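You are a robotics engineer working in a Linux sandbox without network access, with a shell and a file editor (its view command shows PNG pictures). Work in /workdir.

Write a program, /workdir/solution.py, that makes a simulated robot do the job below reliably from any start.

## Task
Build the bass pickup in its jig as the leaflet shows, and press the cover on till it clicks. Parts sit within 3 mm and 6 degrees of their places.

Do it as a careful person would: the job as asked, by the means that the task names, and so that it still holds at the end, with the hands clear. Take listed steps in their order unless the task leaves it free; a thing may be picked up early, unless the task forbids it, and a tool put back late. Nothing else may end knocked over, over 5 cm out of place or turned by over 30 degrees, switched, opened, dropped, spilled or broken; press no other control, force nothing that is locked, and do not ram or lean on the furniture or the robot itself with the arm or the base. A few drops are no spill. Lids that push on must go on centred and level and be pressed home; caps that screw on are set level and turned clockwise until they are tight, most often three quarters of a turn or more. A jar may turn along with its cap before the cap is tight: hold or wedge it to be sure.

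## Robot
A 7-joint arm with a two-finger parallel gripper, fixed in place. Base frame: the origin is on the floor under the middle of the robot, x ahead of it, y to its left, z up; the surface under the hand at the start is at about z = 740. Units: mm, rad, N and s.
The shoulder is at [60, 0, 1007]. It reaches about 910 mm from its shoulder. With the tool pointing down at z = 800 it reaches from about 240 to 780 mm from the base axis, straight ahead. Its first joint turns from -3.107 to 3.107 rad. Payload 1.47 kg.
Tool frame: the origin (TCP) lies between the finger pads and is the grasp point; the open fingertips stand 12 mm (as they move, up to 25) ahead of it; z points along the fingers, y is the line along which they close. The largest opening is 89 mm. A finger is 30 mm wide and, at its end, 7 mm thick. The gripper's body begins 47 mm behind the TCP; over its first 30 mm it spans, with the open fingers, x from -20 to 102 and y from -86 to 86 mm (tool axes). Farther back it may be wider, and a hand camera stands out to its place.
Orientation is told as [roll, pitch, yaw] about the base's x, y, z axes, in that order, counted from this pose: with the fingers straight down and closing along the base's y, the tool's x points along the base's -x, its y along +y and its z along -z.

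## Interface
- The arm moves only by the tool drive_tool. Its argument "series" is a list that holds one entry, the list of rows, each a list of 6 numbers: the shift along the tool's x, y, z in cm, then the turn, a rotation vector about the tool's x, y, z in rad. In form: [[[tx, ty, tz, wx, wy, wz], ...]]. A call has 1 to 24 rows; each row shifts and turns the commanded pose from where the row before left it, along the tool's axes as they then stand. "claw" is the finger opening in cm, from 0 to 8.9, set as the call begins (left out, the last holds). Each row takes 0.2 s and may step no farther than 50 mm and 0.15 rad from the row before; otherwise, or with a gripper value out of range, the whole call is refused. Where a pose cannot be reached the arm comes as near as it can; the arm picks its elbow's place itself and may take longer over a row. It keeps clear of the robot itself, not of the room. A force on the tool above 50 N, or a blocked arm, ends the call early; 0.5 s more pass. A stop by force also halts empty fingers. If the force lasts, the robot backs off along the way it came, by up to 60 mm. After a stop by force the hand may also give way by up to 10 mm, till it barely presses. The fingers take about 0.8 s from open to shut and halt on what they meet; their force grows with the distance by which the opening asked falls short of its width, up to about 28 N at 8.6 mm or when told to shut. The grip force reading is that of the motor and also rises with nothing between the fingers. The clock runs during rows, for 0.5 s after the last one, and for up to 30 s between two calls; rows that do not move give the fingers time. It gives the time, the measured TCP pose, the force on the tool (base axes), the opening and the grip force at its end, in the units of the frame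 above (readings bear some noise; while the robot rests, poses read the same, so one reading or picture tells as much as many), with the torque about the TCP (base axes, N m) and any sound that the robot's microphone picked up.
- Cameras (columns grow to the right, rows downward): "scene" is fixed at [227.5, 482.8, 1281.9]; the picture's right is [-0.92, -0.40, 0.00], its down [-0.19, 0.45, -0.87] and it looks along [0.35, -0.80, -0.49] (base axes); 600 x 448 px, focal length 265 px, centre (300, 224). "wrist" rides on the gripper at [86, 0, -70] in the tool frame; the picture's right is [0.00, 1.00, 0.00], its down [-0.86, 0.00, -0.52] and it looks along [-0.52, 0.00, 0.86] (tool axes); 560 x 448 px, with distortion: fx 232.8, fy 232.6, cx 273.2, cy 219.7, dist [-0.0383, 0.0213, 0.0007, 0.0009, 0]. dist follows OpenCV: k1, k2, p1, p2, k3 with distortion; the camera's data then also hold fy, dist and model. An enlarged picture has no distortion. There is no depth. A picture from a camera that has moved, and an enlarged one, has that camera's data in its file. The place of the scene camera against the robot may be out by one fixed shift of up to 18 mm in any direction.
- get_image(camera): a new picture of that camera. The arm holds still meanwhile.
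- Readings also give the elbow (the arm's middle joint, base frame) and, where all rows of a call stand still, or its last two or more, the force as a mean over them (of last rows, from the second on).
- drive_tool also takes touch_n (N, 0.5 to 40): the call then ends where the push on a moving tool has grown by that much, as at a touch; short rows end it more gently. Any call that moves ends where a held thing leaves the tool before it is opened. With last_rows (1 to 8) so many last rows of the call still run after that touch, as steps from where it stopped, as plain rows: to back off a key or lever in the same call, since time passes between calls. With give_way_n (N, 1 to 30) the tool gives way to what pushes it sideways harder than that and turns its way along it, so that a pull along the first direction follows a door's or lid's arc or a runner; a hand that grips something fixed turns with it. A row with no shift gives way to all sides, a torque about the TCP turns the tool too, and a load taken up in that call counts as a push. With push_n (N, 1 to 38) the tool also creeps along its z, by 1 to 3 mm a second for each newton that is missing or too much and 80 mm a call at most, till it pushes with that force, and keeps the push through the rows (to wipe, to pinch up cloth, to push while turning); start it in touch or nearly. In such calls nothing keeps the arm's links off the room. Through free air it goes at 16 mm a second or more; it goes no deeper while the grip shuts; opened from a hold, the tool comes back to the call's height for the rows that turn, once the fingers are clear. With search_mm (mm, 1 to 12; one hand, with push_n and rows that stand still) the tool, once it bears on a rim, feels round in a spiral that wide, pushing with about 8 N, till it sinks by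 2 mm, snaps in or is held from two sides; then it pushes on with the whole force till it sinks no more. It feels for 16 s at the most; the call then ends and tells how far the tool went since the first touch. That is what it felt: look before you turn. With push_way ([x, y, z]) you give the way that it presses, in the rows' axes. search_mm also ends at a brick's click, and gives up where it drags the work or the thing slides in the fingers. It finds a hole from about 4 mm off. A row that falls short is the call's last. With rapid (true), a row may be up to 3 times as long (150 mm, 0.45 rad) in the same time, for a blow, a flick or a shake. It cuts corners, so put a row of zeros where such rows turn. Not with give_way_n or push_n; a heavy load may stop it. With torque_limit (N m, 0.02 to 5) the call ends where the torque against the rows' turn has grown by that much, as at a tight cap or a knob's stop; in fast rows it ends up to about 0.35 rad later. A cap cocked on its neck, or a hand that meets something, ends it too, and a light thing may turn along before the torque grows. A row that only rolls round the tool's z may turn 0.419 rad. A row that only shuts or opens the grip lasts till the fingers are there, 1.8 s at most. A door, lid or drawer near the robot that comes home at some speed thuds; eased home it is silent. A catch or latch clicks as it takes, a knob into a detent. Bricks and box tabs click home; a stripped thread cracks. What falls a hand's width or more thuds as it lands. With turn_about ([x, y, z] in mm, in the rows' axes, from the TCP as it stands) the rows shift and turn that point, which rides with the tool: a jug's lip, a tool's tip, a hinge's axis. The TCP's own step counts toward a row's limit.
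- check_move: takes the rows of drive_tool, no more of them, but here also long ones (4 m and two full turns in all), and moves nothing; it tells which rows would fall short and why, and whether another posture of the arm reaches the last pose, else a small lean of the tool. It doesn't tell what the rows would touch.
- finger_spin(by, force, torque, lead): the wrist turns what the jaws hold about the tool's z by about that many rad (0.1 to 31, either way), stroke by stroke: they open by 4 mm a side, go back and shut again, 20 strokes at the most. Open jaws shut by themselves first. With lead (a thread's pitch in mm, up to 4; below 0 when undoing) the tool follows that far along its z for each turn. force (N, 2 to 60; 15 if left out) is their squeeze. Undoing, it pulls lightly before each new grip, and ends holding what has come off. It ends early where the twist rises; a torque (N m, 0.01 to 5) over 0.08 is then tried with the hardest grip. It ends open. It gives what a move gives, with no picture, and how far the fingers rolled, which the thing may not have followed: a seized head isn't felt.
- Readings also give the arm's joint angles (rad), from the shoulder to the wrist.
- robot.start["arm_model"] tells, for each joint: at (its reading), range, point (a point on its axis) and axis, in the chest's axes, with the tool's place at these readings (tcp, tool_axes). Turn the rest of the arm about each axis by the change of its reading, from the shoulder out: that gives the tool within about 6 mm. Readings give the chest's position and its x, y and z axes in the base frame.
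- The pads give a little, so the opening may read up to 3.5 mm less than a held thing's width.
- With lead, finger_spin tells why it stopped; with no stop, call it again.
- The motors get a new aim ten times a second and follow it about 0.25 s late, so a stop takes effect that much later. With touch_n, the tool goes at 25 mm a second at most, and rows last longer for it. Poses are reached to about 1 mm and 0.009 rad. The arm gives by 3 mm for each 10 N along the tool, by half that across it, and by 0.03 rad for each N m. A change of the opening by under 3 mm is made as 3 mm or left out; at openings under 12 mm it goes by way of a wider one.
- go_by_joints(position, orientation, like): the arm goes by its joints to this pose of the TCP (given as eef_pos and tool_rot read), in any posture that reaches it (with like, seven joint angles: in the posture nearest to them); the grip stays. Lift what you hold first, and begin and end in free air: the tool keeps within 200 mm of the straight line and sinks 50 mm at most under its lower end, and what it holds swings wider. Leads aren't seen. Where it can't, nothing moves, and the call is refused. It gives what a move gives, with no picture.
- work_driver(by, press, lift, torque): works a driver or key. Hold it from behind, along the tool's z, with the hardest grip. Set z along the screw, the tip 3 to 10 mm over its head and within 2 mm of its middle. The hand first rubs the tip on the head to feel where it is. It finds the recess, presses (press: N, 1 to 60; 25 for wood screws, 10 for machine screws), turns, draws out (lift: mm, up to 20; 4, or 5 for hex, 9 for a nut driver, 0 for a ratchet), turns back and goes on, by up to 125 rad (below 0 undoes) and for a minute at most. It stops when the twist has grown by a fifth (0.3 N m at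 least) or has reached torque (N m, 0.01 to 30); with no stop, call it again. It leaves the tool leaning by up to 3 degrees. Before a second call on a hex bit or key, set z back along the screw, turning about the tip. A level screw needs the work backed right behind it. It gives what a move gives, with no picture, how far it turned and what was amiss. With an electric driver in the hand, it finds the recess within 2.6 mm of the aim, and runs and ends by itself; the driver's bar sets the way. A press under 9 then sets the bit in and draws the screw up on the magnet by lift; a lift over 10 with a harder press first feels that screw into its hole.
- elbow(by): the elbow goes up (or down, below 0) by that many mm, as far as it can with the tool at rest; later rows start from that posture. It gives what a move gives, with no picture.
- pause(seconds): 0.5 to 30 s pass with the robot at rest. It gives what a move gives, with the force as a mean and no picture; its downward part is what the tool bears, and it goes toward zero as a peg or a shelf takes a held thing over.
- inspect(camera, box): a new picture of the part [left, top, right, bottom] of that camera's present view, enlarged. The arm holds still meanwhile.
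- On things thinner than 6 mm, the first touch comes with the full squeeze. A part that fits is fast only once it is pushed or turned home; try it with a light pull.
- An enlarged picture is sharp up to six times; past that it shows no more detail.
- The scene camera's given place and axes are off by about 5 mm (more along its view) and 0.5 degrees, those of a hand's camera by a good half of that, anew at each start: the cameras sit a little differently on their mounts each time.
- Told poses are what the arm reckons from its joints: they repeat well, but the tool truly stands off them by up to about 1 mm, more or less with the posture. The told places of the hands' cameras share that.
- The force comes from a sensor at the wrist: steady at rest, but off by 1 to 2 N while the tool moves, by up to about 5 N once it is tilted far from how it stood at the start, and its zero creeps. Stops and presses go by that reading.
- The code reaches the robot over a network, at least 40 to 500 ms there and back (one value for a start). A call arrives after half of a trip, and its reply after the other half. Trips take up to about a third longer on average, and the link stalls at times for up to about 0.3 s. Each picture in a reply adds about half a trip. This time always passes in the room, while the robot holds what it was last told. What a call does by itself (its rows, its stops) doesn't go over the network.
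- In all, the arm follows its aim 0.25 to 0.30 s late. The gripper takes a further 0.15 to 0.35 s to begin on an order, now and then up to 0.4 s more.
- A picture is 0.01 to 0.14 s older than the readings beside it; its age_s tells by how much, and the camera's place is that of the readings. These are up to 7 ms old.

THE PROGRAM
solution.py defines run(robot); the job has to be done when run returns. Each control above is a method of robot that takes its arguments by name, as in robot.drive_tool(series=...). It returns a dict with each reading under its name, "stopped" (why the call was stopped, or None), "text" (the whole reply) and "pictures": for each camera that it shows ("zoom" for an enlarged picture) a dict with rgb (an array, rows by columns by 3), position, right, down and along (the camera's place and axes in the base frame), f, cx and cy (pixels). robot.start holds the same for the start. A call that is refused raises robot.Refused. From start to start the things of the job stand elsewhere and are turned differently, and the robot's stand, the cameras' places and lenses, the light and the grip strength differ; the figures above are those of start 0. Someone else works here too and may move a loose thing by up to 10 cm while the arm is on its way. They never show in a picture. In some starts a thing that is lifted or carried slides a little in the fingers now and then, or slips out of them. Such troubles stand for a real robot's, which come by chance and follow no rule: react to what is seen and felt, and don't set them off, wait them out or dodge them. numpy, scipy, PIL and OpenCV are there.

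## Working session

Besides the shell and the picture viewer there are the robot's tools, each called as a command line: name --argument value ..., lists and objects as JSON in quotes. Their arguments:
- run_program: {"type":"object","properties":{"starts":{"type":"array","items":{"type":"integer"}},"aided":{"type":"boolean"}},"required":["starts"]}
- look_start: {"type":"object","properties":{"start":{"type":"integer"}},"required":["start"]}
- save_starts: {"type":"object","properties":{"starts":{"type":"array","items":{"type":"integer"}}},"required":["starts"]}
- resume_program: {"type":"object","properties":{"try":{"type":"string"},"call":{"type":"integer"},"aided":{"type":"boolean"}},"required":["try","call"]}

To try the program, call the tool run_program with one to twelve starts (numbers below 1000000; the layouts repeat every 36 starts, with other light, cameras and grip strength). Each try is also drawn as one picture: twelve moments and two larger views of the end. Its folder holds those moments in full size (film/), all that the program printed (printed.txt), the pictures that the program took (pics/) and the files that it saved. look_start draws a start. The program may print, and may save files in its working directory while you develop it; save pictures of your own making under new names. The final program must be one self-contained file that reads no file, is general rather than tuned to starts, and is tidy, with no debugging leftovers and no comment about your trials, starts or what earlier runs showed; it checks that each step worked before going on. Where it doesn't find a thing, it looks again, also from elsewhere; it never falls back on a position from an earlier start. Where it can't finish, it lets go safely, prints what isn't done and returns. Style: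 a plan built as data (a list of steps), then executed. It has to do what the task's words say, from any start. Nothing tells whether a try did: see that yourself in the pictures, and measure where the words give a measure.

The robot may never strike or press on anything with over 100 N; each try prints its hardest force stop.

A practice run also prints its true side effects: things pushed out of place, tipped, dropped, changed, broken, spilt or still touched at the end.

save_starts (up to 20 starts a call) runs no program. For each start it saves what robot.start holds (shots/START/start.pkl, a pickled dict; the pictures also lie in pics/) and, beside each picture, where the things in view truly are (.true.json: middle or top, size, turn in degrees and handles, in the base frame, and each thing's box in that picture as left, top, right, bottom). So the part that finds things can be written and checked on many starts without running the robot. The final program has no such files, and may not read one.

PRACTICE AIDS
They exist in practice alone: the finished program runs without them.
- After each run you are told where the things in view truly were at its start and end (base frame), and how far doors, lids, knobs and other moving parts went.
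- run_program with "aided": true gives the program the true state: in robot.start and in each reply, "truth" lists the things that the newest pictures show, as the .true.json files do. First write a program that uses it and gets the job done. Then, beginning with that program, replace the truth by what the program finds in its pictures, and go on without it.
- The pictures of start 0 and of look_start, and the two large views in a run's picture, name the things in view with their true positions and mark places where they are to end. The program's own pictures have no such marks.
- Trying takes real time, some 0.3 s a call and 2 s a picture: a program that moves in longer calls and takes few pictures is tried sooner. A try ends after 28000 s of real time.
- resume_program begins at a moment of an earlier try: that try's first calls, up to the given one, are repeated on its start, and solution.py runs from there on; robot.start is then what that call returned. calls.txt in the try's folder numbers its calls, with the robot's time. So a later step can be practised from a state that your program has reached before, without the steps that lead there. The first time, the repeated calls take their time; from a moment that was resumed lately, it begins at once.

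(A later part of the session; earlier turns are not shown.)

View /workdir/tmp/a.png

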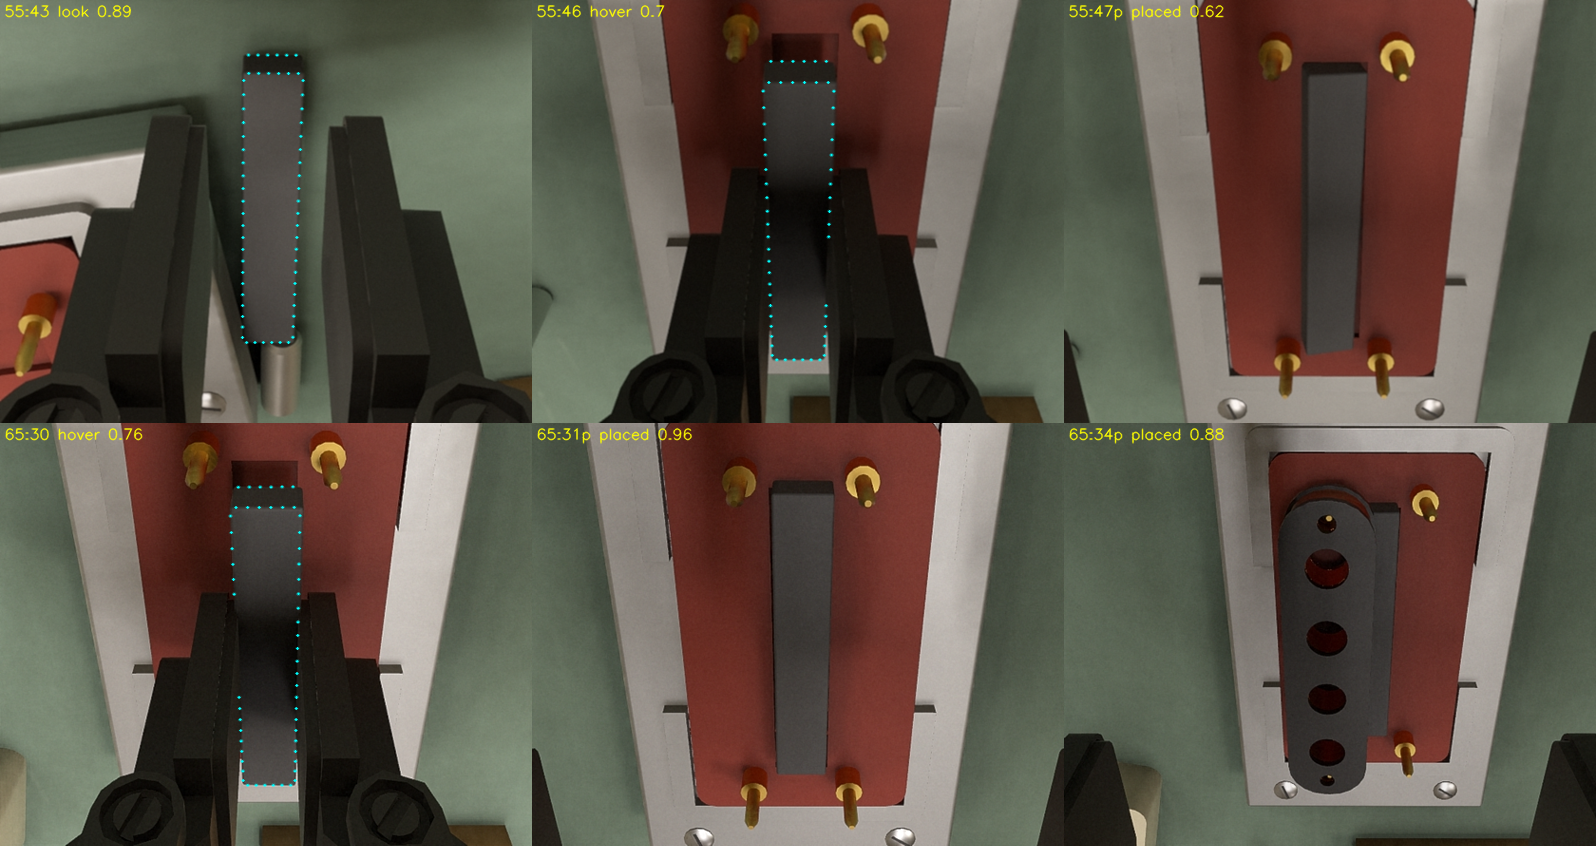

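```bash
cd /workdir && wc -l src/*.py dev/*.py && cat src/10_frames.py src/20_shapes.py src/30_vision.py
```

```text
   94 src/10_frames.py
  196 src/20_shapes.py
  199 src/30_vision.py
  152 src/35_finding.py
  100 src/40_hand.py
   54 src/50_calibration.py
  110 src/55_survey.py
  169 src/60_grasps.py
  162 src/70_work.py
  118 src/80_plan.py
    8 dev/collect.py
   12 dev/digest.py
   21 dev/evalfind.py
   16 dev/evalfind2.py
   26 dev/evalplan.py
   32 dev/hand0.py
   34 dev/hooks.py
   88 dev/mech1.py
   10 dev/pick.py
   10 dev/probe1.py
    2 dev/sub.py
   21 dev/survey0.py
   21 dev/tools.py
   18 dev/view.py
 1673 total
"""Builds the bass pickup in its jig, step by step as the leaflet shows.

Lengths are in mm, angles in rad, forces in N. A pose is a 4 x 4 matrix.
Every thing has its origin in the middle of its underside, with x along its length.
"""
import itertools
from contextlib import suppress
from dataclasses import dataclass, field

import cv2
import numpy as np
from scipy import ndimage
from scipy.optimize import least_squares
from scipy.spatial import KDTree
from scipy.spatial.transform import Rotation

UP = np.array([0.0, 0.0, 1.0])
FINGERS_DOWN = np.diag([-1.0, 1.0, -1.0, 1.0])
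SHOULDER = np.array([60.0, 0.0, 1007.0])
BENCH = 740.0


class Trouble(Exception):
    """Something did not go as planned; the step may be tried again."""


# ---------------------------------------------------------------- poses

def frame(place=(0, 0, 0), turn=(0, 0, 0)):
    pose = np.eye(4)
    pose[:3, :3] = cv2.Rodrigues(np.array(turn, float))[0]
    pose[:3, 3] = place
    return pose


def inverse(pose):
    return np.linalg.inv(pose)


def apply(pose, points):
    return np.asarray(points, float) @ pose[:3, :3].T + pose[:3, 3]


def turn_of(pose):
    return Rotation.from_matrix(pose[:3, :3]).as_rotvec()


def shifted(pose, by):
    return frame(by) @ pose


def unit(vectors):
    return vectors / np.maximum(np.linalg.norm(vectors, axis=-1, keepdims=True), 1e-9)


def turn_between(a, b):
    """The shortest rotation vector that takes direction a to direction b."""
    axis = np.cross(a, b)
    return unit(axis) * np.arctan2(np.linalg.norm(axis), np.dot(a, b))


def heading(pose):
    return np.arctan2(pose[1, 0], pose[0, 0])


def tilt(pose):
    """How far the pose's z axis is from upright, either end up."""
    return np.arccos(min(1.0, abs(pose[2, 2])))


def tool_pose(place, yaw, lean=(0, 0, 0)):
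    return frame(place, lean) @ frame(turn=yaw * UP) @ FINGERS_DOWN


def yaw_and_lean(tool):
    lean = turn_between(-UP, tool[:3, 2])
    return heading(frame(turn=-lean) @ tool @ FINGERS_DOWN), lean


def bearing(place):
    return np.arctan2(place[1] - SHOULDER[1], place[0] - SHOULDER[0])


def twist(tool):
    """The tool's yaw against the arm's bearing. The last joint cannot pass twist 0."""
    return (yaw_and_lean(tool)[0] - bearing(tool[:3, 3])) % (2 * np.pi)


def in_reach(tool):
    """Whether the arm takes this pose with some room to spare in stretch and twist."""
    to_flange = apply(tool, (0, 0, -247)) - SHOULDER
    along = to_flange @ tool[:3, 2]
    across = np.sqrt(to_flange @ to_flange - along ** 2)
    return 200 < np.hypot(across - 76, along) < 638 and abs(twist(tool) - np.pi) < np.pi - 0.4


# ---------------------------------------------------------------- shapes

PITCH = 19.0                                # between the poles of one row
ROW = 11.75                                 # from the pickup's middle to either row
PIN = 39.5                                  # from the pickup's middle to the pins
HOLES = PITCH * np.array([-1.5, -0.5, 0.5, 1.5])
RECESS_FLOOR, PLATE_TOP, COLLAR_TOP, PIN_TOP, COIL_TOP = 2.0, 4.0, 10.0, 21.5, 23.0
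JIG_FLOOR, FENCE_TOP = 16.0, 19.0


@dataclass(eq=False)
class Shape:
    size: tuple                 # length, width and height of the body
    colour: str
    edges: np.ndarray           # rows of: point, tangent, the normals of the two faces that meet
    extras: list = field(default_factory=list)      # boxes (low, high) that stand out of the body
    reversible: bool = False    # it is the same upside down
    round: bool = False

    def __post_init__(self):
        length, width, height = self.size
        self.middle = np.array([0, 0, height / 2])
        self.flips = [(1, 1, 1), (-1, -1, 1)] + [(1, -1, -1), (-1, 1, -1)] * self.reversible
        self.boxes = [((-length / 2, -width / 2, 0), (length / 2, width / 2, height)), *self.extras]
        self.skin = np.vstack([box_skin(*box) for box in self.boxes])
        if self.round:
            radius = np.hypot(*self.skin[:, :2].T)
            self.skin[:, :2] *= np.minimum(1, width / 2 / np.maximum(radius, 1e-6))[:, None]


def box_skin(low, high, spacing=2.5):
    """Points all over the surface of a box."""
    ticks = [np.linspace(a, b, int((b - a) / spacing) + 2) for a, b in zip(low, high)]
    points = np.stack(np.meshgrid(*ticks), -1).reshape(-1, 3)
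    return points[(np.isclose(points, low) | np.isclose(points, high)).any(1)]


def straight(a, b, normal):
    """A piece of a plane contour, as rows of x, y and the outward normal."""
    count = max(3, int(np.linalg.norm(np.subtract(b, a)) / 3))
    share = (np.arange(count)[:, None] + 0.5) / count
    return np.hstack([np.multiply(a, 1 - share) + np.multiply(b, share), np.tile(normal, (count, 1))])


def arc(x, y, radius, count, start=0.0, span=2 * np.pi):
    angles = start + span * (np.arange(count) + 0.5) / count
    normals = np.column_stack([np.cos(angles), np.sin(angles)])
    return np.hstack([(x, y) + radius * normals, normals])


def four_fold(*quarter):
    """A contour's first quarter with its three mirror images."""
    return np.vstack([np.vstack(quarter) * (sx, sy, sx, sy) for sx in (1, -1) for sy in (1, -1)])


def oblong(a, b, corner=0.0):
    pieces = [straight((0, b), (a - corner, b), (0, 1))]
    if corner < b:
        pieces.append(straight((a, 0), (a, b - corner), (1, 0)))
    if corner:
        pieces.append(arc(a - corner, b - corner, corner, int(corner * 0.7), span=np.pi / 2))
    return four_fold(*pieces)


def rim(contour, z, face=1.0, slope=0.0):
    """A contour as an edge at height z, between its wall and a face that looks up (1), down (-1)
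    or is not to be told from the ground behind it (0). A slope makes that face a chamfer."""
    x, y, nx, ny = contour.T
    zero = np.zeros_like(x)
    other = unit(np.column_stack([slope * nx, slope * ny, zero + face]))
    return np.column_stack([x, y, zero + z, -ny, nx, zero, nx, ny, zero, other])


def prism(contour, top, bottom=0.0):
    return np.vstack([rim(contour, top), rim(contour, bottom, -1)])


def step(contour, *heights):
    """The edges of a low wall, which show only where the wall faces the camera."""
    return np.vstack([rim(contour, z, 0) for z in heights])


def pole_edges(radius, length, chamfer):
    flank = [(0, side * radius, z, 0, 0, 1, 1, 0, 0, 1, 0, 0)
             for side in (1, -1) for z in np.linspace(2, length - 2, 16)]
    end, shoulder = arc(0, 0, radius - chamfer, 24), arc(0, 0, radius, 24)
    ends = np.vstack([rim(end, length), rim(end, 0, -1)])
    ends[:, 6:9] = 0
    return np.vstack([flank, ends, rim(shoulder, length - chamfer, 1, 1), rim(shoulder, chamfer, -1, 1)])


def grid(xs, ys):
    return list(itertools.product(xs, ys))


INWARD = (1, 1, -1, -1)
SHAPES = {
    "jig": Shape(
        (149, 83, JIG_FLOOR), "grey",
        np.vstack([
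            rim(oblong(74.3, 41.3), JIG_FLOOR - 0.2),
            rim(four_fold(arc(66.2, 28, 4.2, 12)), JIG_FLOOR + 0.2),
            step(four_fold(straight((50.5, 0), (50.5, 26), (-1, 0)), straight((56, 0), (56, 27), (1, 0)),
                           straight((21, 27.5), (49, 27.5), (0, -1)), straight((21, 33), (50, 33), (0, 1)),
                           straight((20, 28), (20, 32.5), (-1, 0))), JIG_FLOOR, FENCE_TOP)]),
        [((20, -33, JIG_FLOOR), (56, 33, FENCE_TOP)), ((-56, -33, JIG_FLOOR), (-20, 33, FENCE_TOP))]),
    "plate": Shape(
        (100, 54, PLATE_TOP), "red",
        np.vstack([
            prism(oblong(50, 27, 5.2), PLATE_TOP),
            step(oblong(36.5, 6.5) * INWARD, PLATE_TOP, RECESS_FLOOR),
            rim(four_fold(arc(PIN, ROW, 3.2, 16)), COLLAR_TOP),
            rim(four_fold(arc(PIN, ROW, 0.6, 6)), PIN_TOP)]),
        [((x - 2, y - 2, PLATE_TOP), (x + 2, y + 2, PIN_TOP)) for x, y in grid((-PIN, PIN), (-ROW, ROW))]),
    "magnet": Shape((72, 12, 8), "grey", prism(oblong(35.9, 5.9), 7.9), reversible=True),
    "coil": Shape(
        (90.5, 22.5, 13), "grey",
        np.vstack([prism(oblong(45.25, 11.25, 11.25), 13),
                   *(rim(arc(x, 0, 5.15, 16), 13) for x in HOLES),
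                   *(rim(arc(x, 0, 2.1, 10), 13) for x in (-PIN, PIN))]),
        reversible=True),
    "cover": Shape(
        (98.5, 52.5, 22), "grey",
        np.vstack([prism(oblong(49.25, 26.25, 6.25), 22),
                   *(rim(arc(x, y, 5.6, 16), 22) for x, y in grid(HOLES, (-ROW, ROW)))])),
    "pole": Shape((9.5, 9.5, 22.7), "grey", pole_edges(4.75, 22.7, 1.0), reversible=True, round=True),
    "stand": Shape((152, 84, 17), "wood", prism(oblong(75.7, 41.7), 16.8)),
    "rest": Shape((80, 28, 10), "wood", prism(oblong(39.7, 13.7), 9.8)),
}


@dataclass(eq=False)
class Thing:
    kind: str
    pose: np.ndarray
    placed: bool = False

    @property
    def shape(self):
        return SHAPES[self.kind]

    @property
    def centre(self):
        return apply(self.pose, self.shape.middle)

    def skin(self):
        return apply(self.pose, self.shape.skin)

    def boxes(self):
        return [(self.pose, *box) for box in self.shape.boxes]


def boxes_of(things):
    return [box for thing in things for box in thing.boxes()]


def corners(boxes):
    return np.vstack([apply(pose, list(itertools.product(*zip(low, high)))) for pose, low, high in boxes])


def box_distance(points, boxes):
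    """From each point to the nearest of the boxes (pose, low, high); below 0 inside."""
    nearest = np.full(len(points), np.inf)
    for pose, low, high in boxes:
        local = (points - pose[:3, 3]) @ pose[:3, :3]
        beyond = np.maximum(low - local, local - high)
        distance = np.linalg.norm(np.maximum(beyond, 0), axis=1) + np.minimum(beyond.max(1), 0)
        nearest = np.minimum(nearest, distance)
    return nearest


def fingertip(opening):
    """How far the fingertips stand ahead of the TCP. The fingers swing on 55 mm links."""
    return np.sqrt(55.0 ** 2 - (opening / 2 - 9.0) ** 2) - 29.9


def finger_boxes(tool, opening, shut=None):
    """Both fingers, with all the room that they sweep between the two openings."""
    shut = opening if shut is None else shut
    tip, inner, outer = max(fingertip(opening), fingertip(shut)), shut / 2, opening / 2
    boxes = []
    for mirror in (tool, tool @ frame(turn=np.pi * UP)):
        boxes += [(mirror, (-15, inner, -60), (15, outer + 7, tip)),
                  (mirror, (-9, inner + 2, -60), (9, outer + 14, tip - 17)),
                  (mirror, (-18, inner + 2, -60), (18, outer + 27, tip - 45))]
    return boxes


def body_boxes(tool):
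    """The gripper's body, its camera and the wrist."""
    return [(tool, (-22, -72, -80), (22, 72, -45)),
            (tool, (-40, -60, -160), (40, 60, -75)),
            (tool, (20, -25, -110), (106, 25, -56)),
            (tool, (-55, -55, -300), (55, 55, -150))]


# ---------------------------------------------------------------- pictures

DIRECTIONS = 12
LEVEL = (20, 20, 0.05, 0.002, 0.002, 0.3)       # how far a fit may shift and turn a thing
ANYHOW = (10, 10, 10, 0.2, 0.2, 0.2)


def camera_pose(picture):
    axes = np.column_stack([picture["right"], picture["down"], picture["along"]])
    return frame(picture["position"], Rotation.from_matrix(axes).as_rotvec())


@dataclass
class Camera:
    """What is known of the hand camera."""
    mount: np.ndarray                   # its pose in the tool frame
    bench_tint: np.ndarray = None       # the bench's colour as it sees it


class View:
    """An enlarged picture of the hand camera, with the pose of the tool that took it."""

    def __init__(self, picture, tool, opening, camera):
        self.rgb, self.tool, self.camera = picture["rgb"], tool, camera
        self.focus, self.axis = picture["f"], np.array([picture["cx"], picture["cy"]])
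        self.limit = np.array(self.rgb.shape[1::-1]) - 1
        self.fingers = finger_boxes(tool, opening)
        self.smooth = cv2.GaussianBlur(self.rgb.astype(np.float32), (0, 0), 0.8)
        grain = np.median(np.linalg.norm(self.smooth[2:] - self.smooth[:-2], axis=2)) / 2
        self.faint = max(1.0, 2.5 * grain)      # grey levels per pixel that still count as an edge
        self.maps = {}

    @property
    def pose(self):
        return self.tool @ self.camera.mount

    @property
    def eye(self):
        return self.pose[:3, 3]

    def project(self, points):
        pose = self.pose
        local = (points - pose[:3, 3]) @ pose[:3, :3]
        return self.axis + self.focus * local[..., :2] / np.maximum(local[..., 2:], 1.0)

    def rays(self, pixels):
        local = np.concatenate([(pixels - self.axis) / self.focus, np.ones_like(pixels[..., :1])], -1)
        return unit(local @ self.pose[:3, :3].T)

    def at_height(self, pixels, z):
        rays = self.rays(pixels)
        return self.eye + rays * (z - self.eye[2]) / rays[..., 2:]

    def inside(self, pixels, margin=0):
        return ((pixels >= margin) & (pixels <= self.limit - margin)).all(-1)

    def sample(self, image, pixels, *layer):
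        u, v = np.moveaxis(np.clip(np.rint(pixels), 0, self.limit).astype(int), -1, 0)
        return image[(*layer, v, u)]

    def scale(self, place):
        """Pixels per mm at that place."""
        return self.focus / np.linalg.norm(place - self.eye)

    def hidden(self, points, boxes):
        """Which points lie behind one of the boxes."""
        hidden = np.zeros(points.shape[:-1], bool)
        for pose, low, high in boxes:
            eye = (self.eye - pose[:3, 3]) @ pose[:3, :3]
            way = (points - self.eye) @ pose[:3, :3] + 1e-9
            a, b = (low - eye) / way, (high - eye) / way
            enter, leave = np.minimum(a, b).max(-1), np.maximum(a, b).min(-1)
            hidden |= (enter < leave) & (leave > 0) & (enter < 0.992)
        return hidden

    def tint(self):
        """Log red and log blue over green, which shade hardly changes."""
        log = np.log(cv2.GaussianBlur(self.smooth, (0, 0), 1.0) + 8)
        return log[..., ::2] - log[..., 1:2]

    def mask(self, colour):
        if colour not in self.maps:
            red, blue = np.moveaxis(self.tint() - self.camera.bench_tint, -1, 0)
            wood = (red > 0.16) & (blue < -0.13) & (red < 0.3 - 0.8 * blue)
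            plate = (red > 0.45) & ~wood
            grey = (red + 0.6 * blue > 0.085) & ~wood & ~plate
            other = wood | plate | grey
            self.maps.update(wood=wood, red=plate, grey=grey, other=other, bench=~other)
        return self.maps[colour]

    def edge_map(self, reach):
        """For each direction, how plain an edge across it lies within reach pixels."""
        if reach not in self.maps:
            gx, gy = (cv2.Sobel(self.smooth, -1, *order, scale=1 / 8) for order in ((1, 0), (0, 1)))
            xx, xy, yy = (cv2.GaussianBlur((a * b).sum(2), (0, 0), 0.8) for a, b in ((gx, gx), (gx, gy), (gy, gy)))
            strength = np.sqrt(np.hypot(xx - yy, 2 * xy))
            plain = np.clip((strength - 0.5 * self.faint) / (strength + 1.5 * self.faint), 0, 1)
            plain *= (strength / np.maximum(cv2.dilate(strength, np.ones((3, 3))), 1e-6)) ** 2
            doubled = np.arctan2(2 * xy, xx - yy)
            disc = cv2.getStructuringElement(cv2.MORPH_ELLIPSE, (2 * reach + 1,) * 2)
            layers = []
            for angle in np.arange(DIRECTIONS) * 2 * np.pi / DIRECTIONS:
                layer = cv2.dilate(plain * np.maximum(np.cos(doubled - angle), 0) ** 3, disc)
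                layers.append(np.uint8(255 * cv2.GaussianBlur(layer, (0, 0), 0.3 + reach / 2)))
            self.maps[reach] = np.array(layers)
        return self.maps[reach]

    def outline(self, shape, poses, thin=1):
        """The shape's edge points at these poses: places, pixels, normals in the picture, and which face the camera."""
        edges, axes, origins = shape.edges[::thin], poses[:, :3, :3], poses[:, None, :3, 3]
        if shape.round:
            side = unit(np.cross(axes[..., 2], self.eye - origins[:, 0]))
            axes = np.stack([np.cross(side, axes[..., 2]), side, axes[..., 2]], -1)
        points, tangents, wall, face = (edges[:, i:i + 3] @ axes.transpose(0, 2, 1) for i in (0, 3, 6, 9))
        points = points + origins
        pixels = self.project(points)
        along = unit(self.project(points + 0.1 * tangents) - pixels)
        to_eye = unit(self.eye - points)
        facing = np.maximum((wall * to_eye).sum(-1), (face * to_eye).sum(-1)) > 0.12
        return points, pixels, along[..., ::-1] * (-1, 1), facing & self.inside(pixels, 4)

    def nearest_edges(self, pixels, normals, spread):
        """For each pixel, the way along its normal to the likeliest edge, and how plain that is."""
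        steps = np.arange(-int(2.5 * spread) - 2, int(2.5 * spread) + 2.1, 0.5)
        across = pixels[:, None] + steps[:, None] * normals[:, None]
        along = normals[:, None, ::-1] * (-1, 1)
        colours = sum(cv2.remap(self.smooth, np.float32(across + k * along), None, cv2.INTER_LINEAR,
                                borderMode=cv2.BORDER_REPLICATE) for k in (-1.5, 0, 1.5)) / 3
        slope = np.linalg.norm(colours[:, 4:] - colours[:, :-4], axis=2) / 2
        before, here, after = slope[:, :-2], slope[:, 1:-1], slope[:, 2:]
        plain = np.clip((here - 0.5 * self.faint) / (here + 1.5 * self.faint), 0, 1) * (here >= before) * (here > after)
        rows, best = np.arange(len(pixels)), (plain * np.exp(-0.5 * (steps[3:-3] / spread) ** 2)).argmax(1)
        before, here, after = before[rows, best], here[rows, best], after[rows, best]
        between = np.clip(0.25 * (before - after) / np.minimum(before - 2 * here + after, -1e-6), -0.5, 0.5)
        return steps[3:-3][best] + between, plain[rows, best]


def rate(shape, poses, view, tolerance, boxes=()):
    """For many poses at once, how much of the shape's outline has an edge within the tolerance (mm)."""
    edges = view.edge_map(max(1, round(tolerance * view.scale(poses[0, :3, 3]))))
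    found, sought = [], []
    for first in range(0, len(poses), 4000):
        points, pixels, normals, shown = view.outline(shape, poses[first:first + 4000], max(1, len(shape.edges) // 70))
        shown &= ~view.hidden(points, boxes)
        direction = np.rint(np.arctan2(normals[..., 1], normals[..., 0]) / np.pi * DIRECTIONS).astype(int)
        found.extend((view.sample(edges, pixels, direction % DIRECTIONS) * shown).sum(1) / 255)
        sought.extend(shown.sum(1))
    return found / np.maximum(sought, max(1, 0.6 * max(sought)))


def fit(shape, pose, view, slack, search=1.5, boxes=(), axes=None):
    """Draws the shape onto the edges within about search mm. The slack tells how far it is likely to
    shift along and turn about the axes. Gives the pose and the share of the outline that was found."""
    axes = np.eye(3) if axes is None else axes[:3, :3]
    stiffness = np.diag(1 / np.square(slack))
    start, centre, change = pose, apply(pose, shape.middle), np.zeros(6)
    scale = view.scale(centre)
    for spread in search * 0.65 ** np.arange(9):
        points, pixels, normals, shown = (a[0] for a in view.outline(shape, pose[None]))
        shown &= ~view.hidden(points, [*view.fingers, *boxes])
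        if shown.sum() < 8:
            return start, 0.0
        points, pixels, normals = points[shown], pixels[shown], normals[shown]
        width = max(1.2, spread * scale)
        ways, plain = view.nearest_edges(pixels, normals, width)
        weights = plain / (1 + (1.5 * ways / width) ** 2) ** 2 / width
        by_shift = np.column_stack([((view.project(points + 0.01 * a) - pixels) * normals).sum(1) * 100 for a in axes.T])
        slopes = np.hstack([by_shift, np.cross((points - apply(pose, shape.middle)) @ axes, by_shift)])
        change += np.linalg.solve(stiffness + slopes.T @ (slopes * weights[:, None]), slopes.T @ (ways * weights) - stiffness @ change)
        pose = frame(centre + axes @ change[:3], axes @ change[3:]) @ frame(-centre) @ start
    found = np.clip(3 * plain - 0.5, 0, 1) * np.exp(-0.5 * (ways / max(1.0, 0.2 * scale)) ** 2)
    return pose, found.sum() / max(len(points), 0.25 * len(shape.edges))


def variations(pose, about, **ranges):
    """The pose, shifted along (x, y, z) and turned about (rx, ry, rz) the axes of another in every combination."""
    steps = np.array(list(itertools.product(*(ranges.get(k, [0.0]) for k in ("x", "y", "z", "rx", "ry", "rz")))))
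    moves = np.tile(np.eye(4), (len(steps), 1, 1))
    moves[:, :3, 3], moves[:, :3, :3] = steps[:, :3], Rotation.from_rotvec(steps[:, 3:]).as_matrix()
    return about @ moves @ inverse(about) @ pose


def span(limit, spacing):
    return spacing * np.arange(-round(limit / spacing), round(limit / spacing) + 1)


def best_fit(shape, poses, view, slack, tolerance, boxes=(), axes=None, tries=3):
    """Rates the poses, fits the best few that differ, and gives the best of those fits."""
    rating = rate(shape, poses, view, tolerance, boxes)
    ends = np.array([[-shape.size[0] / 2, 0, 0, 1], [shape.size[0] / 2, 0, 0, 1], [0, 0, shape.size[2], 1]])
    marks = (poses @ (ends * (not shape.round, 1, 1, 1)).T).reshape(len(poses), -1)
    fits = []
    for _ in range(min(tries, len(poses))):
        best = rating.argmax()
        fits.append(fit(shape, poses[best], view, slack, tolerance, boxes, axes))
        rating[np.abs(marks - marks[best]).max(1) < 2 * tolerance] = -1
    return max(fits, key=lambda f: f[1])
```

```bash
cd /workdir && cat src/35_finding.py src/40_hand.py src/50_calibration.py
```

```text
# ---------------------------------------------------------------- finding things

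CELL = 2.0
CELLS = np.stack(np.meshgrid(np.arange(220, 960, CELL), np.arange(-540, 540, CELL), indexing="ij"), -1)
PLAIN, LIKELY = 0.8, 0.62       # shares of the outline


def turns(rolls=(0,), pitches=(0,), yaws=(0,)):
    return Rotation.from_euler("xyz", list(itertools.product(rolls, pitches, yaws))).as_matrix()


def resting(shape, places, axes):
    """Poses with each of the axes, with the shape's middle over each of the places and its lowest point level with it."""
    origins = -axes @ shape.middle
    origins[:, 2] = -(axes[:, 2] @ shape.skin.T).min(1)
    poses = np.tile(np.eye(4), (len(places), len(axes), 1, 1))
    poses[..., :3, :3], poses[..., :3, 3] = axes, origins + np.array(places)[:, None]
    return poses.reshape(-1, 4, 4)


def on_top(places, boxes):
    """The places (x, y) with the height of the bench or of the highest box there."""
    heights = np.full(len(places), BENCH)
    for box in boxes:
        top = corners([box])[:, 2].max()
        under = box_distance(np.column_stack([places, np.full(len(places), top - 1)]), [box]) < 0
        heights[under] = np.maximum(heights[under], top)
    return np.column_stack([places, heights])


def around(place, reach, spacing):
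    return np.array(grid(span(reach, spacing), span(reach, spacing))) + place[:2]


def better(*fits):
    return max(fits, key=lambda f: f[1])


def search(shape, places, view, boxes, yaw=None):
    """Fits a thing that stands, leans or lies on one of the places, perhaps near a known yaw."""
    if shape.round:
        ways = [turns(), turns((0,), (np.pi / 2,), span(1.5, 0.17))]
        if len(places) < 500:
            ways.append(turns((0,), (0.25, 0.5, 0.75, 1.0, 1.3), span(3.0, 0.33)))
    elif yaw is None:
        ways = [turns((roll,), (0,), span(np.pi / 2, 0.06)) for roll in (0, np.pi / 2)[:1 + shape.reversible]]
    else:
        ways = [turns(span(0.3, 0.1), span(0.28, 0.07), yaw + span(0.1, 0.05))]
    pose, share = better(*(best_fit(shape, resting(shape, places, way), view, ANYHOW, 1.5 if shape.round else 2.5, boxes)
                           for way in ways))
    gap = apply(pose, shape.skin)[:, 2].min() - BENCH
    if abs(gap) < 4:        # one picture tells little about distance, so it is taken to touch the bench
        ray = apply(pose, shape.middle) - view.eye
        return fit(shape, shifted(pose, -gap * ray / ray[2]), view, (3, 3, 0.1, 0.05, 0.05, 0.05), 0.8, boxes)
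    return pose, share


def locate(thing, view, boxes, reach=4.0, may_lean=True):
    """Fits a thing near its present pose."""
    shape, spacing = thing.shape, max(1.0, reach / 4)
    guesses = variations(thing.pose, frame(thing.centre), x=span(reach, spacing), y=span(reach, spacing), rz=span(0.08, 0.027))
    pose, share = best_fit(shape, guesses, view, LEVEL, spacing + 0.3, boxes, tries=2)
    if share < PLAIN and may_lean:
        places = around(thing.centre, 10, 2 if shape.round else 3)
        places = np.column_stack([places, np.full(len(places), thing.skin()[:, 2].min())])
        other = better(fit(shape, pose, view, ANYHOW, 1.5, boxes), search(shape, places, view, boxes, heading(pose)))
        if other[1] > share + 0.08:
            return other
    return pose, share


class Ground:
    """The bench as seen from above, put together from several views."""

    def __init__(self, views, known=()):
        self.views, self.known = views, []
        self.open = [np.ones(view.rgb.shape[:2], np.uint8) for view in views]     # pixels that no known thing covers
        self.unseen = self.shows(10, "bench", "other").sum(0) < 0.9
        for thing in known:
            self.add(thing)

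    def add(self, thing):
        self.known.append(thing)
        for view, pixels in zip(self.views, self.open):
            for pose, low, high in thing.boxes():
                outline = view.project(corners([(pose, np.subtract(low, (2, 2, 0)), np.add(high, (2, 2, 1)))]))
                cv2.fillConvexPoly(pixels, cv2.convexHull(np.int32(np.rint(outline))), 0)

    def shows(self, height, *colours):
        """For each colour and cell, the share of the views that show it at that height over the bench."""
        counts, seen = np.zeros((len(colours), *CELLS.shape[:2]), np.float32), 0
        cells = np.array(grid((0, 50), (0, 50)))
        places = np.column_stack([CELLS[0, 0] + CELL * cells[:, ::-1], np.full(4, BENCH + height)])
        for view, pixels in zip(self.views, self.open):
            local = apply(inverse(view.pose), places)
            warp = cv2.getPerspectiveTransform(np.float32(cells), np.float32(view.axis + view.focus * local[:, :2] / local[:, 2:]))
            layers = [cv2.warpPerspective(np.float32(layer), warp, CELLS.shape[1::-1], flags=cv2.WARP_INVERSE_MAP | cv2.INTER_LINEAR)
                      for layer in (pixels, *(pixels * view.mask(colour) for colour in colours))]
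            seen, counts = seen + layers[0], counts + layers[1:]
        return counts / np.maximum(seen, 0.9)

    def guesses(self, kind, count, least):
        """Level poses where the kind's colour has about its outline, the best first."""
        shape = SHAPES[kind]
        half = np.array(shape.size[:2]) / 2
        inner, outer = self.shows(shape.size[2], shape.colour, "other") ** 2
        ticks = span(np.hypot(*half) + 7, CELL)
        offsets = np.stack(np.meshgrid(ticks, ticks, indexing="ij"), -1)
        yaws, scores = [0.0] if shape.round else np.arange(0, np.pi, 0.1), []
        for yaw in yaws:
            local = offsets @ frame(turn=yaw * UP)[:2, :2]
            beyond = np.linalg.norm(local, axis=2) - half[0] if shape.round else (np.abs(local) - half).max(2)
            body, ring = np.float32(beyond < -1), np.float32(abs(beyond - 4.5) < 2.5)
            scores.append(cv2.filter2D(inner, -1, body / body.sum()) - 0.8 * cv2.filter2D(outer + self.unseen, -1, ring / ring.sum()))
        score, way = np.max(scores, 0), np.argmax(scores, 0)
        for _ in range(count):
            best = np.unravel_index(score.argmax(), score.shape)
            if score[best] < least:
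                return
            yield Thing(kind, frame((*CELLS[best], BENCH), yaws[way[best]] * UP))
            score[np.linalg.norm(CELLS - CELLS[best], axis=2) < max(half[1], 8)] = 0

    def best_views(self, thing):
        """The two nearest of the views that show most of the thing."""
        shares = {view: view.inside(view.project(thing.skin()[::5]), 4).mean() for view in self.views}
        views = sorted(self.views, key=lambda view: 0.2 / view.scale(thing.centre) - shares[view])
        return [view for view in views[:2] if shares[view] > 0.3]

    def find(self, kind, count):
        """Adds up to that many things of the kind, if they are plain to see."""
        shape = SHAPES[kind]
        least_colour, least_share = (0.96, 0.45) if shape.round else (0.6, 0.7)
        for thing in self.guesses(kind, count + 3, least_colour):
            same = [other for other in self.known if other.kind == kind]
            views = self.best_views(thing)
            if count and views and box_distance(thing.centre[None], boxes_of(same))[0] > 3:
                may_lean = shape.colour != "wood" and not shape.round
                thing.pose, share = better(*(locate(thing, view, boxes_of(self.known), 4, may_lean) for view in views))
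                note("guess", views[0], [thing], share)
                if share > least_share:
                    self.add(thing)
                    count -= 1

    def remainder(self):
        """The cells of large unknown things or out of sight, and those of each small unknown thing."""
        other = np.maximum(*(self.shows(height, "other")[0] for height in (6, 18))) > 0.6
        patches, count = ndimage.label(ndimage.binary_opening(other, np.ones((2, 2))) | self.unseen, np.ones((3, 3)))
        areas = np.bincount(patches.ravel()) * CELL ** 2
        small = [i for i in np.argsort(-areas) if i and 30 < areas[i] < 3000 and not self.unseen[patches == i].any()]
        return (areas[patches] > 30) & (patches > 0) & ~np.isin(patches, small), [patches == i for i in small]


# ---------------------------------------------------------------- the arm

TRAVEL = BENCH + 100.0      # at this height the TCP and what it holds pass over everything on the bench


class Hand:
    """The arm with its gripper and its camera."""

    def __init__(self, robot):
        self.robot = robot
        self.rise = 0.0         # added to the told height, so that the bench is felt at BENCH
        self.clicked = False
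        self.read(robot.start)
        picture = robot.start["pictures"]["wrist"]
        self.told_mount = inverse(self.pose) @ camera_pose(picture)
        self.camera = Camera(self.told_mount)
        self.focus, self.axis = picture["f"], np.array([picture["cx"], picture["cy"]])
        self.picture_size = np.array(picture["rgb"].shape[1::-1])

    def read(self, reply):
        self.reply, self.opening = reply, reply["opening"]
        turn = Rotation.from_euler("xyz", reply["tool_rot"]).as_rotvec()
        self.pose = frame(reply["eef_pos"] + self.rise * UP, turn) @ FINGERS_DOWN
        self.force = np.array(reply.get("mean force", reply["wrist_force"]))
        self.clicked |= "snap" in str(reply.get("heard"))

    @property
    def place(self):
        return self.pose[:3, 3]

    def drive(self, rows, **options):
        """Runs the rows and tells why they were cut short, if they were."""
        for first in range(0, len(rows), 24):
            try:
                self.read(self.robot.drive_tool(series=[np.array(rows[first:first + 24]).tolist()], **options))
            except self.robot.Refused as reason:
                raise Trouble(f"a move was refused: {reason}") from reason
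            if self.reply["stopped"]:
                break
        return self.reply["stopped"]

    def rows_through(self, goals, stride):
        """Rows along straight lines, turning the way round that the last joint allows."""
        wound = np.pi - self.reply["joint angles"][6]
        twists = [wound + (twist(self.pose) - wound + np.pi) % (2 * np.pi) - np.pi, *map(twist, goals)]
        corners = [np.r_[pose[:3, 3], turn + bearing(pose[:3, 3]), yaw_and_lean(pose)[1]]
                   for pose, turn in zip([self.pose, *goals], twists)]
        poses = [self.pose]
        for a, b in zip(corners, corners[1:]):
            count = int(max(np.linalg.norm((b - a)[:3]) / stride, (abs(b - a)[3] + np.linalg.norm((b - a)[4:])) / 0.14)) + 1
            poses += [tool_pose(p[:3], p[3], p[4:]) for p in np.linspace(a, b, count + 1)[1:]]
        return [np.r_[move[:3, 3] / 10, turn_of(move)] for move in (inverse(a) @ b for a, b in zip(poses, poses[1:]))]

    def go(self, *goals, stride=40.0, within=2.0, **options):
        """Moves through free air and checks that it has arrived."""
        for _ in range(3):
            stopped = self.drive([*self.rows_through(goals, stride), np.zeros(6)], **options)
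            if stopped and "left the tool" not in stopped:
                raise Trouble(f"the arm was stopped: {stopped}")
            miss = inverse(goals[-1]) @ self.pose
            if np.linalg.norm(miss[:3, 3]) < within and np.linalg.norm(turn_of(miss)) < within / 100:
                return
            say("miss", miss[:3, 3], turn_of(miss), self.reply["joint angles"], self.reply["text"][:200])
            goals = goals[-1:]
        raise Trouble("the arm does not get there")

    def travel(self, goal, **options):
        """Up, across and down."""
        stops = []
        if np.linalg.norm((goal - self.pose)[:2]) > 8:
            stops = [shifted(pose, (TRAVEL - pose[2, 3]) * UP) for pose in (self.pose, goal) if pose[2, 3] < TRAVEL - 5]
        self.go(*stops, goal, **options)

    def shift(self, by, stride=10.0, **options):
        """Shifts the commanded pose, which keeps a fine setting as it is."""
        count = int(np.linalg.norm(by) / stride) + 1
        return self.drive([np.r_[by @ self.pose[:3, :3] / count / 10, 0, 0, 0]] * count + [np.zeros(6)], **options)

    def touch(self, by, force=3.0):
        """Creeps on until it touches something, and tells whether it did."""
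        return bool(self.shift(by, stride=max(1.5, np.linalg.norm(by) / 22), touch_n=force))

    def grip(self, opening):
        self.drive([np.zeros(6)] * 2, claw=np.clip(opening, 0, 89) / 10)

    def picture(self, centre, width):
        """An enlarged picture about that pixel."""
        half = self.picture_size / self.picture_size[0] * np.clip(width, 94, self.picture_size[0]) / 2
        centre = np.clip(centre, half, self.picture_size - half)
        box = np.rint([*(centre - half), *(centre + half)]).astype(int).tolist()
        return View(self.robot.inspect(camera="wrist", box=box)["pictures"]["zoom"], self.pose, self.opening, self.camera)

    def look(self, points, margin=8.0):
        """An enlarged picture that shows the points with a margin (mm) around them."""
        local = apply(inverse(self.pose @ self.camera.mount), points)
        pixels = self.axis + self.focus * local[:, :2] / local[:, 2:]
        extent = np.ptp(pixels, axis=0) + 2 * margin * self.focus / local[:, 2].mean()
        return self.picture((pixels.min(0) + pixels.max(0)) / 2, (extent / self.picture_size).max() * self.picture_size[0])


# ---------------------------------------------------------------- the camera's true seat

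def calibrate(hand, jig):
    """Looks at the jig from several sides to find out how the camera sits on the gripper."""
    marks = np.array([(x, y, JIG_FLOOR) for x, y in grid((-60, 60), (-35, 35))])
    sights = []
    for yaw, back, side, height in ((0.5, 0, 0, 75), (1.0, 0, 0, 75), (1.5, 0, 0, 75),
                                    (0.5, 50, 40, 170), (0.5, -30, -50, 120)):
        hand.travel(tool_pose(jig.centre + height * UP, yaw * np.pi) @ frame((back, side, 0)))
        view = hand.look(jig.skin(), 15)
        guesses = variations(jig.pose, jig.pose, x=span(18, 2), y=span(18, 2), z=span(15, 3), rz=span(0.03, 0.03))
        pose, share = best_fit(jig.shape, guesses, view, ANYHOW, 2.0)
        note("calibration", view, [Thing("jig", pose)], share)
        if share > 0.7:
            sights.append((view, view.project(apply(pose, marks))))
    if len(sights) < 4:
        raise Trouble("the jig is not plain enough to set the camera by")

    def trial(change):
        hand.camera.mount = hand.told_mount @ frame(change[:3], change[3:6] / 200)
        return jig.pose @ frame((*change[6:8], 0), (0, 0, change[8] / 60))

    def misses(change):
        places = apply(trial(change), marks)
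        return np.concatenate([0.02 * change[:6], *((view.project(places) - pixels).ravel() / view.scale(jig.centre)
                                                    for view, pixels in sights)])

    result = least_squares(misses, np.zeros(9), loss="soft_l1", f_scale=0.3)
    jig.pose = trial(result.x)
    say("calibration", result.x.round(2), np.abs(result.fun[6:]).reshape(-1, 8).max(1).round(2))


def feel_height(hand, jig):
    """Touches the jig's floor, so that heights as seen and as felt agree."""
    floor = apply(jig.pose, JIG_FLOOR * UP)
    hand.travel(tool_pose(floor + (fingertip(0) + 8) * UP, np.pi / 2), claw=0)
    if not hand.touch(-16 * UP):
        raise Trouble("the jig is not as high as it looks")
    hand.rise = floor[2] + fingertip(0) - hand.place[2]
    hand.camera.mount = shifted(hand.camera.mount, hand.rise * UP)
    say("rise", hand.rise)
    hand.shift(40 * UP)


def set_up(hand, ground):
    """Finds the jig, with its y axis toward the robot, and sets the camera by it."""
    jig = next(ground.guesses("jig", 1, 0.4), None)
    if jig is None:
        raise Trouble("the jig is not to be seen")
    calibrate(hand, jig)
    feel_height(hand, jig)
    return jig
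```

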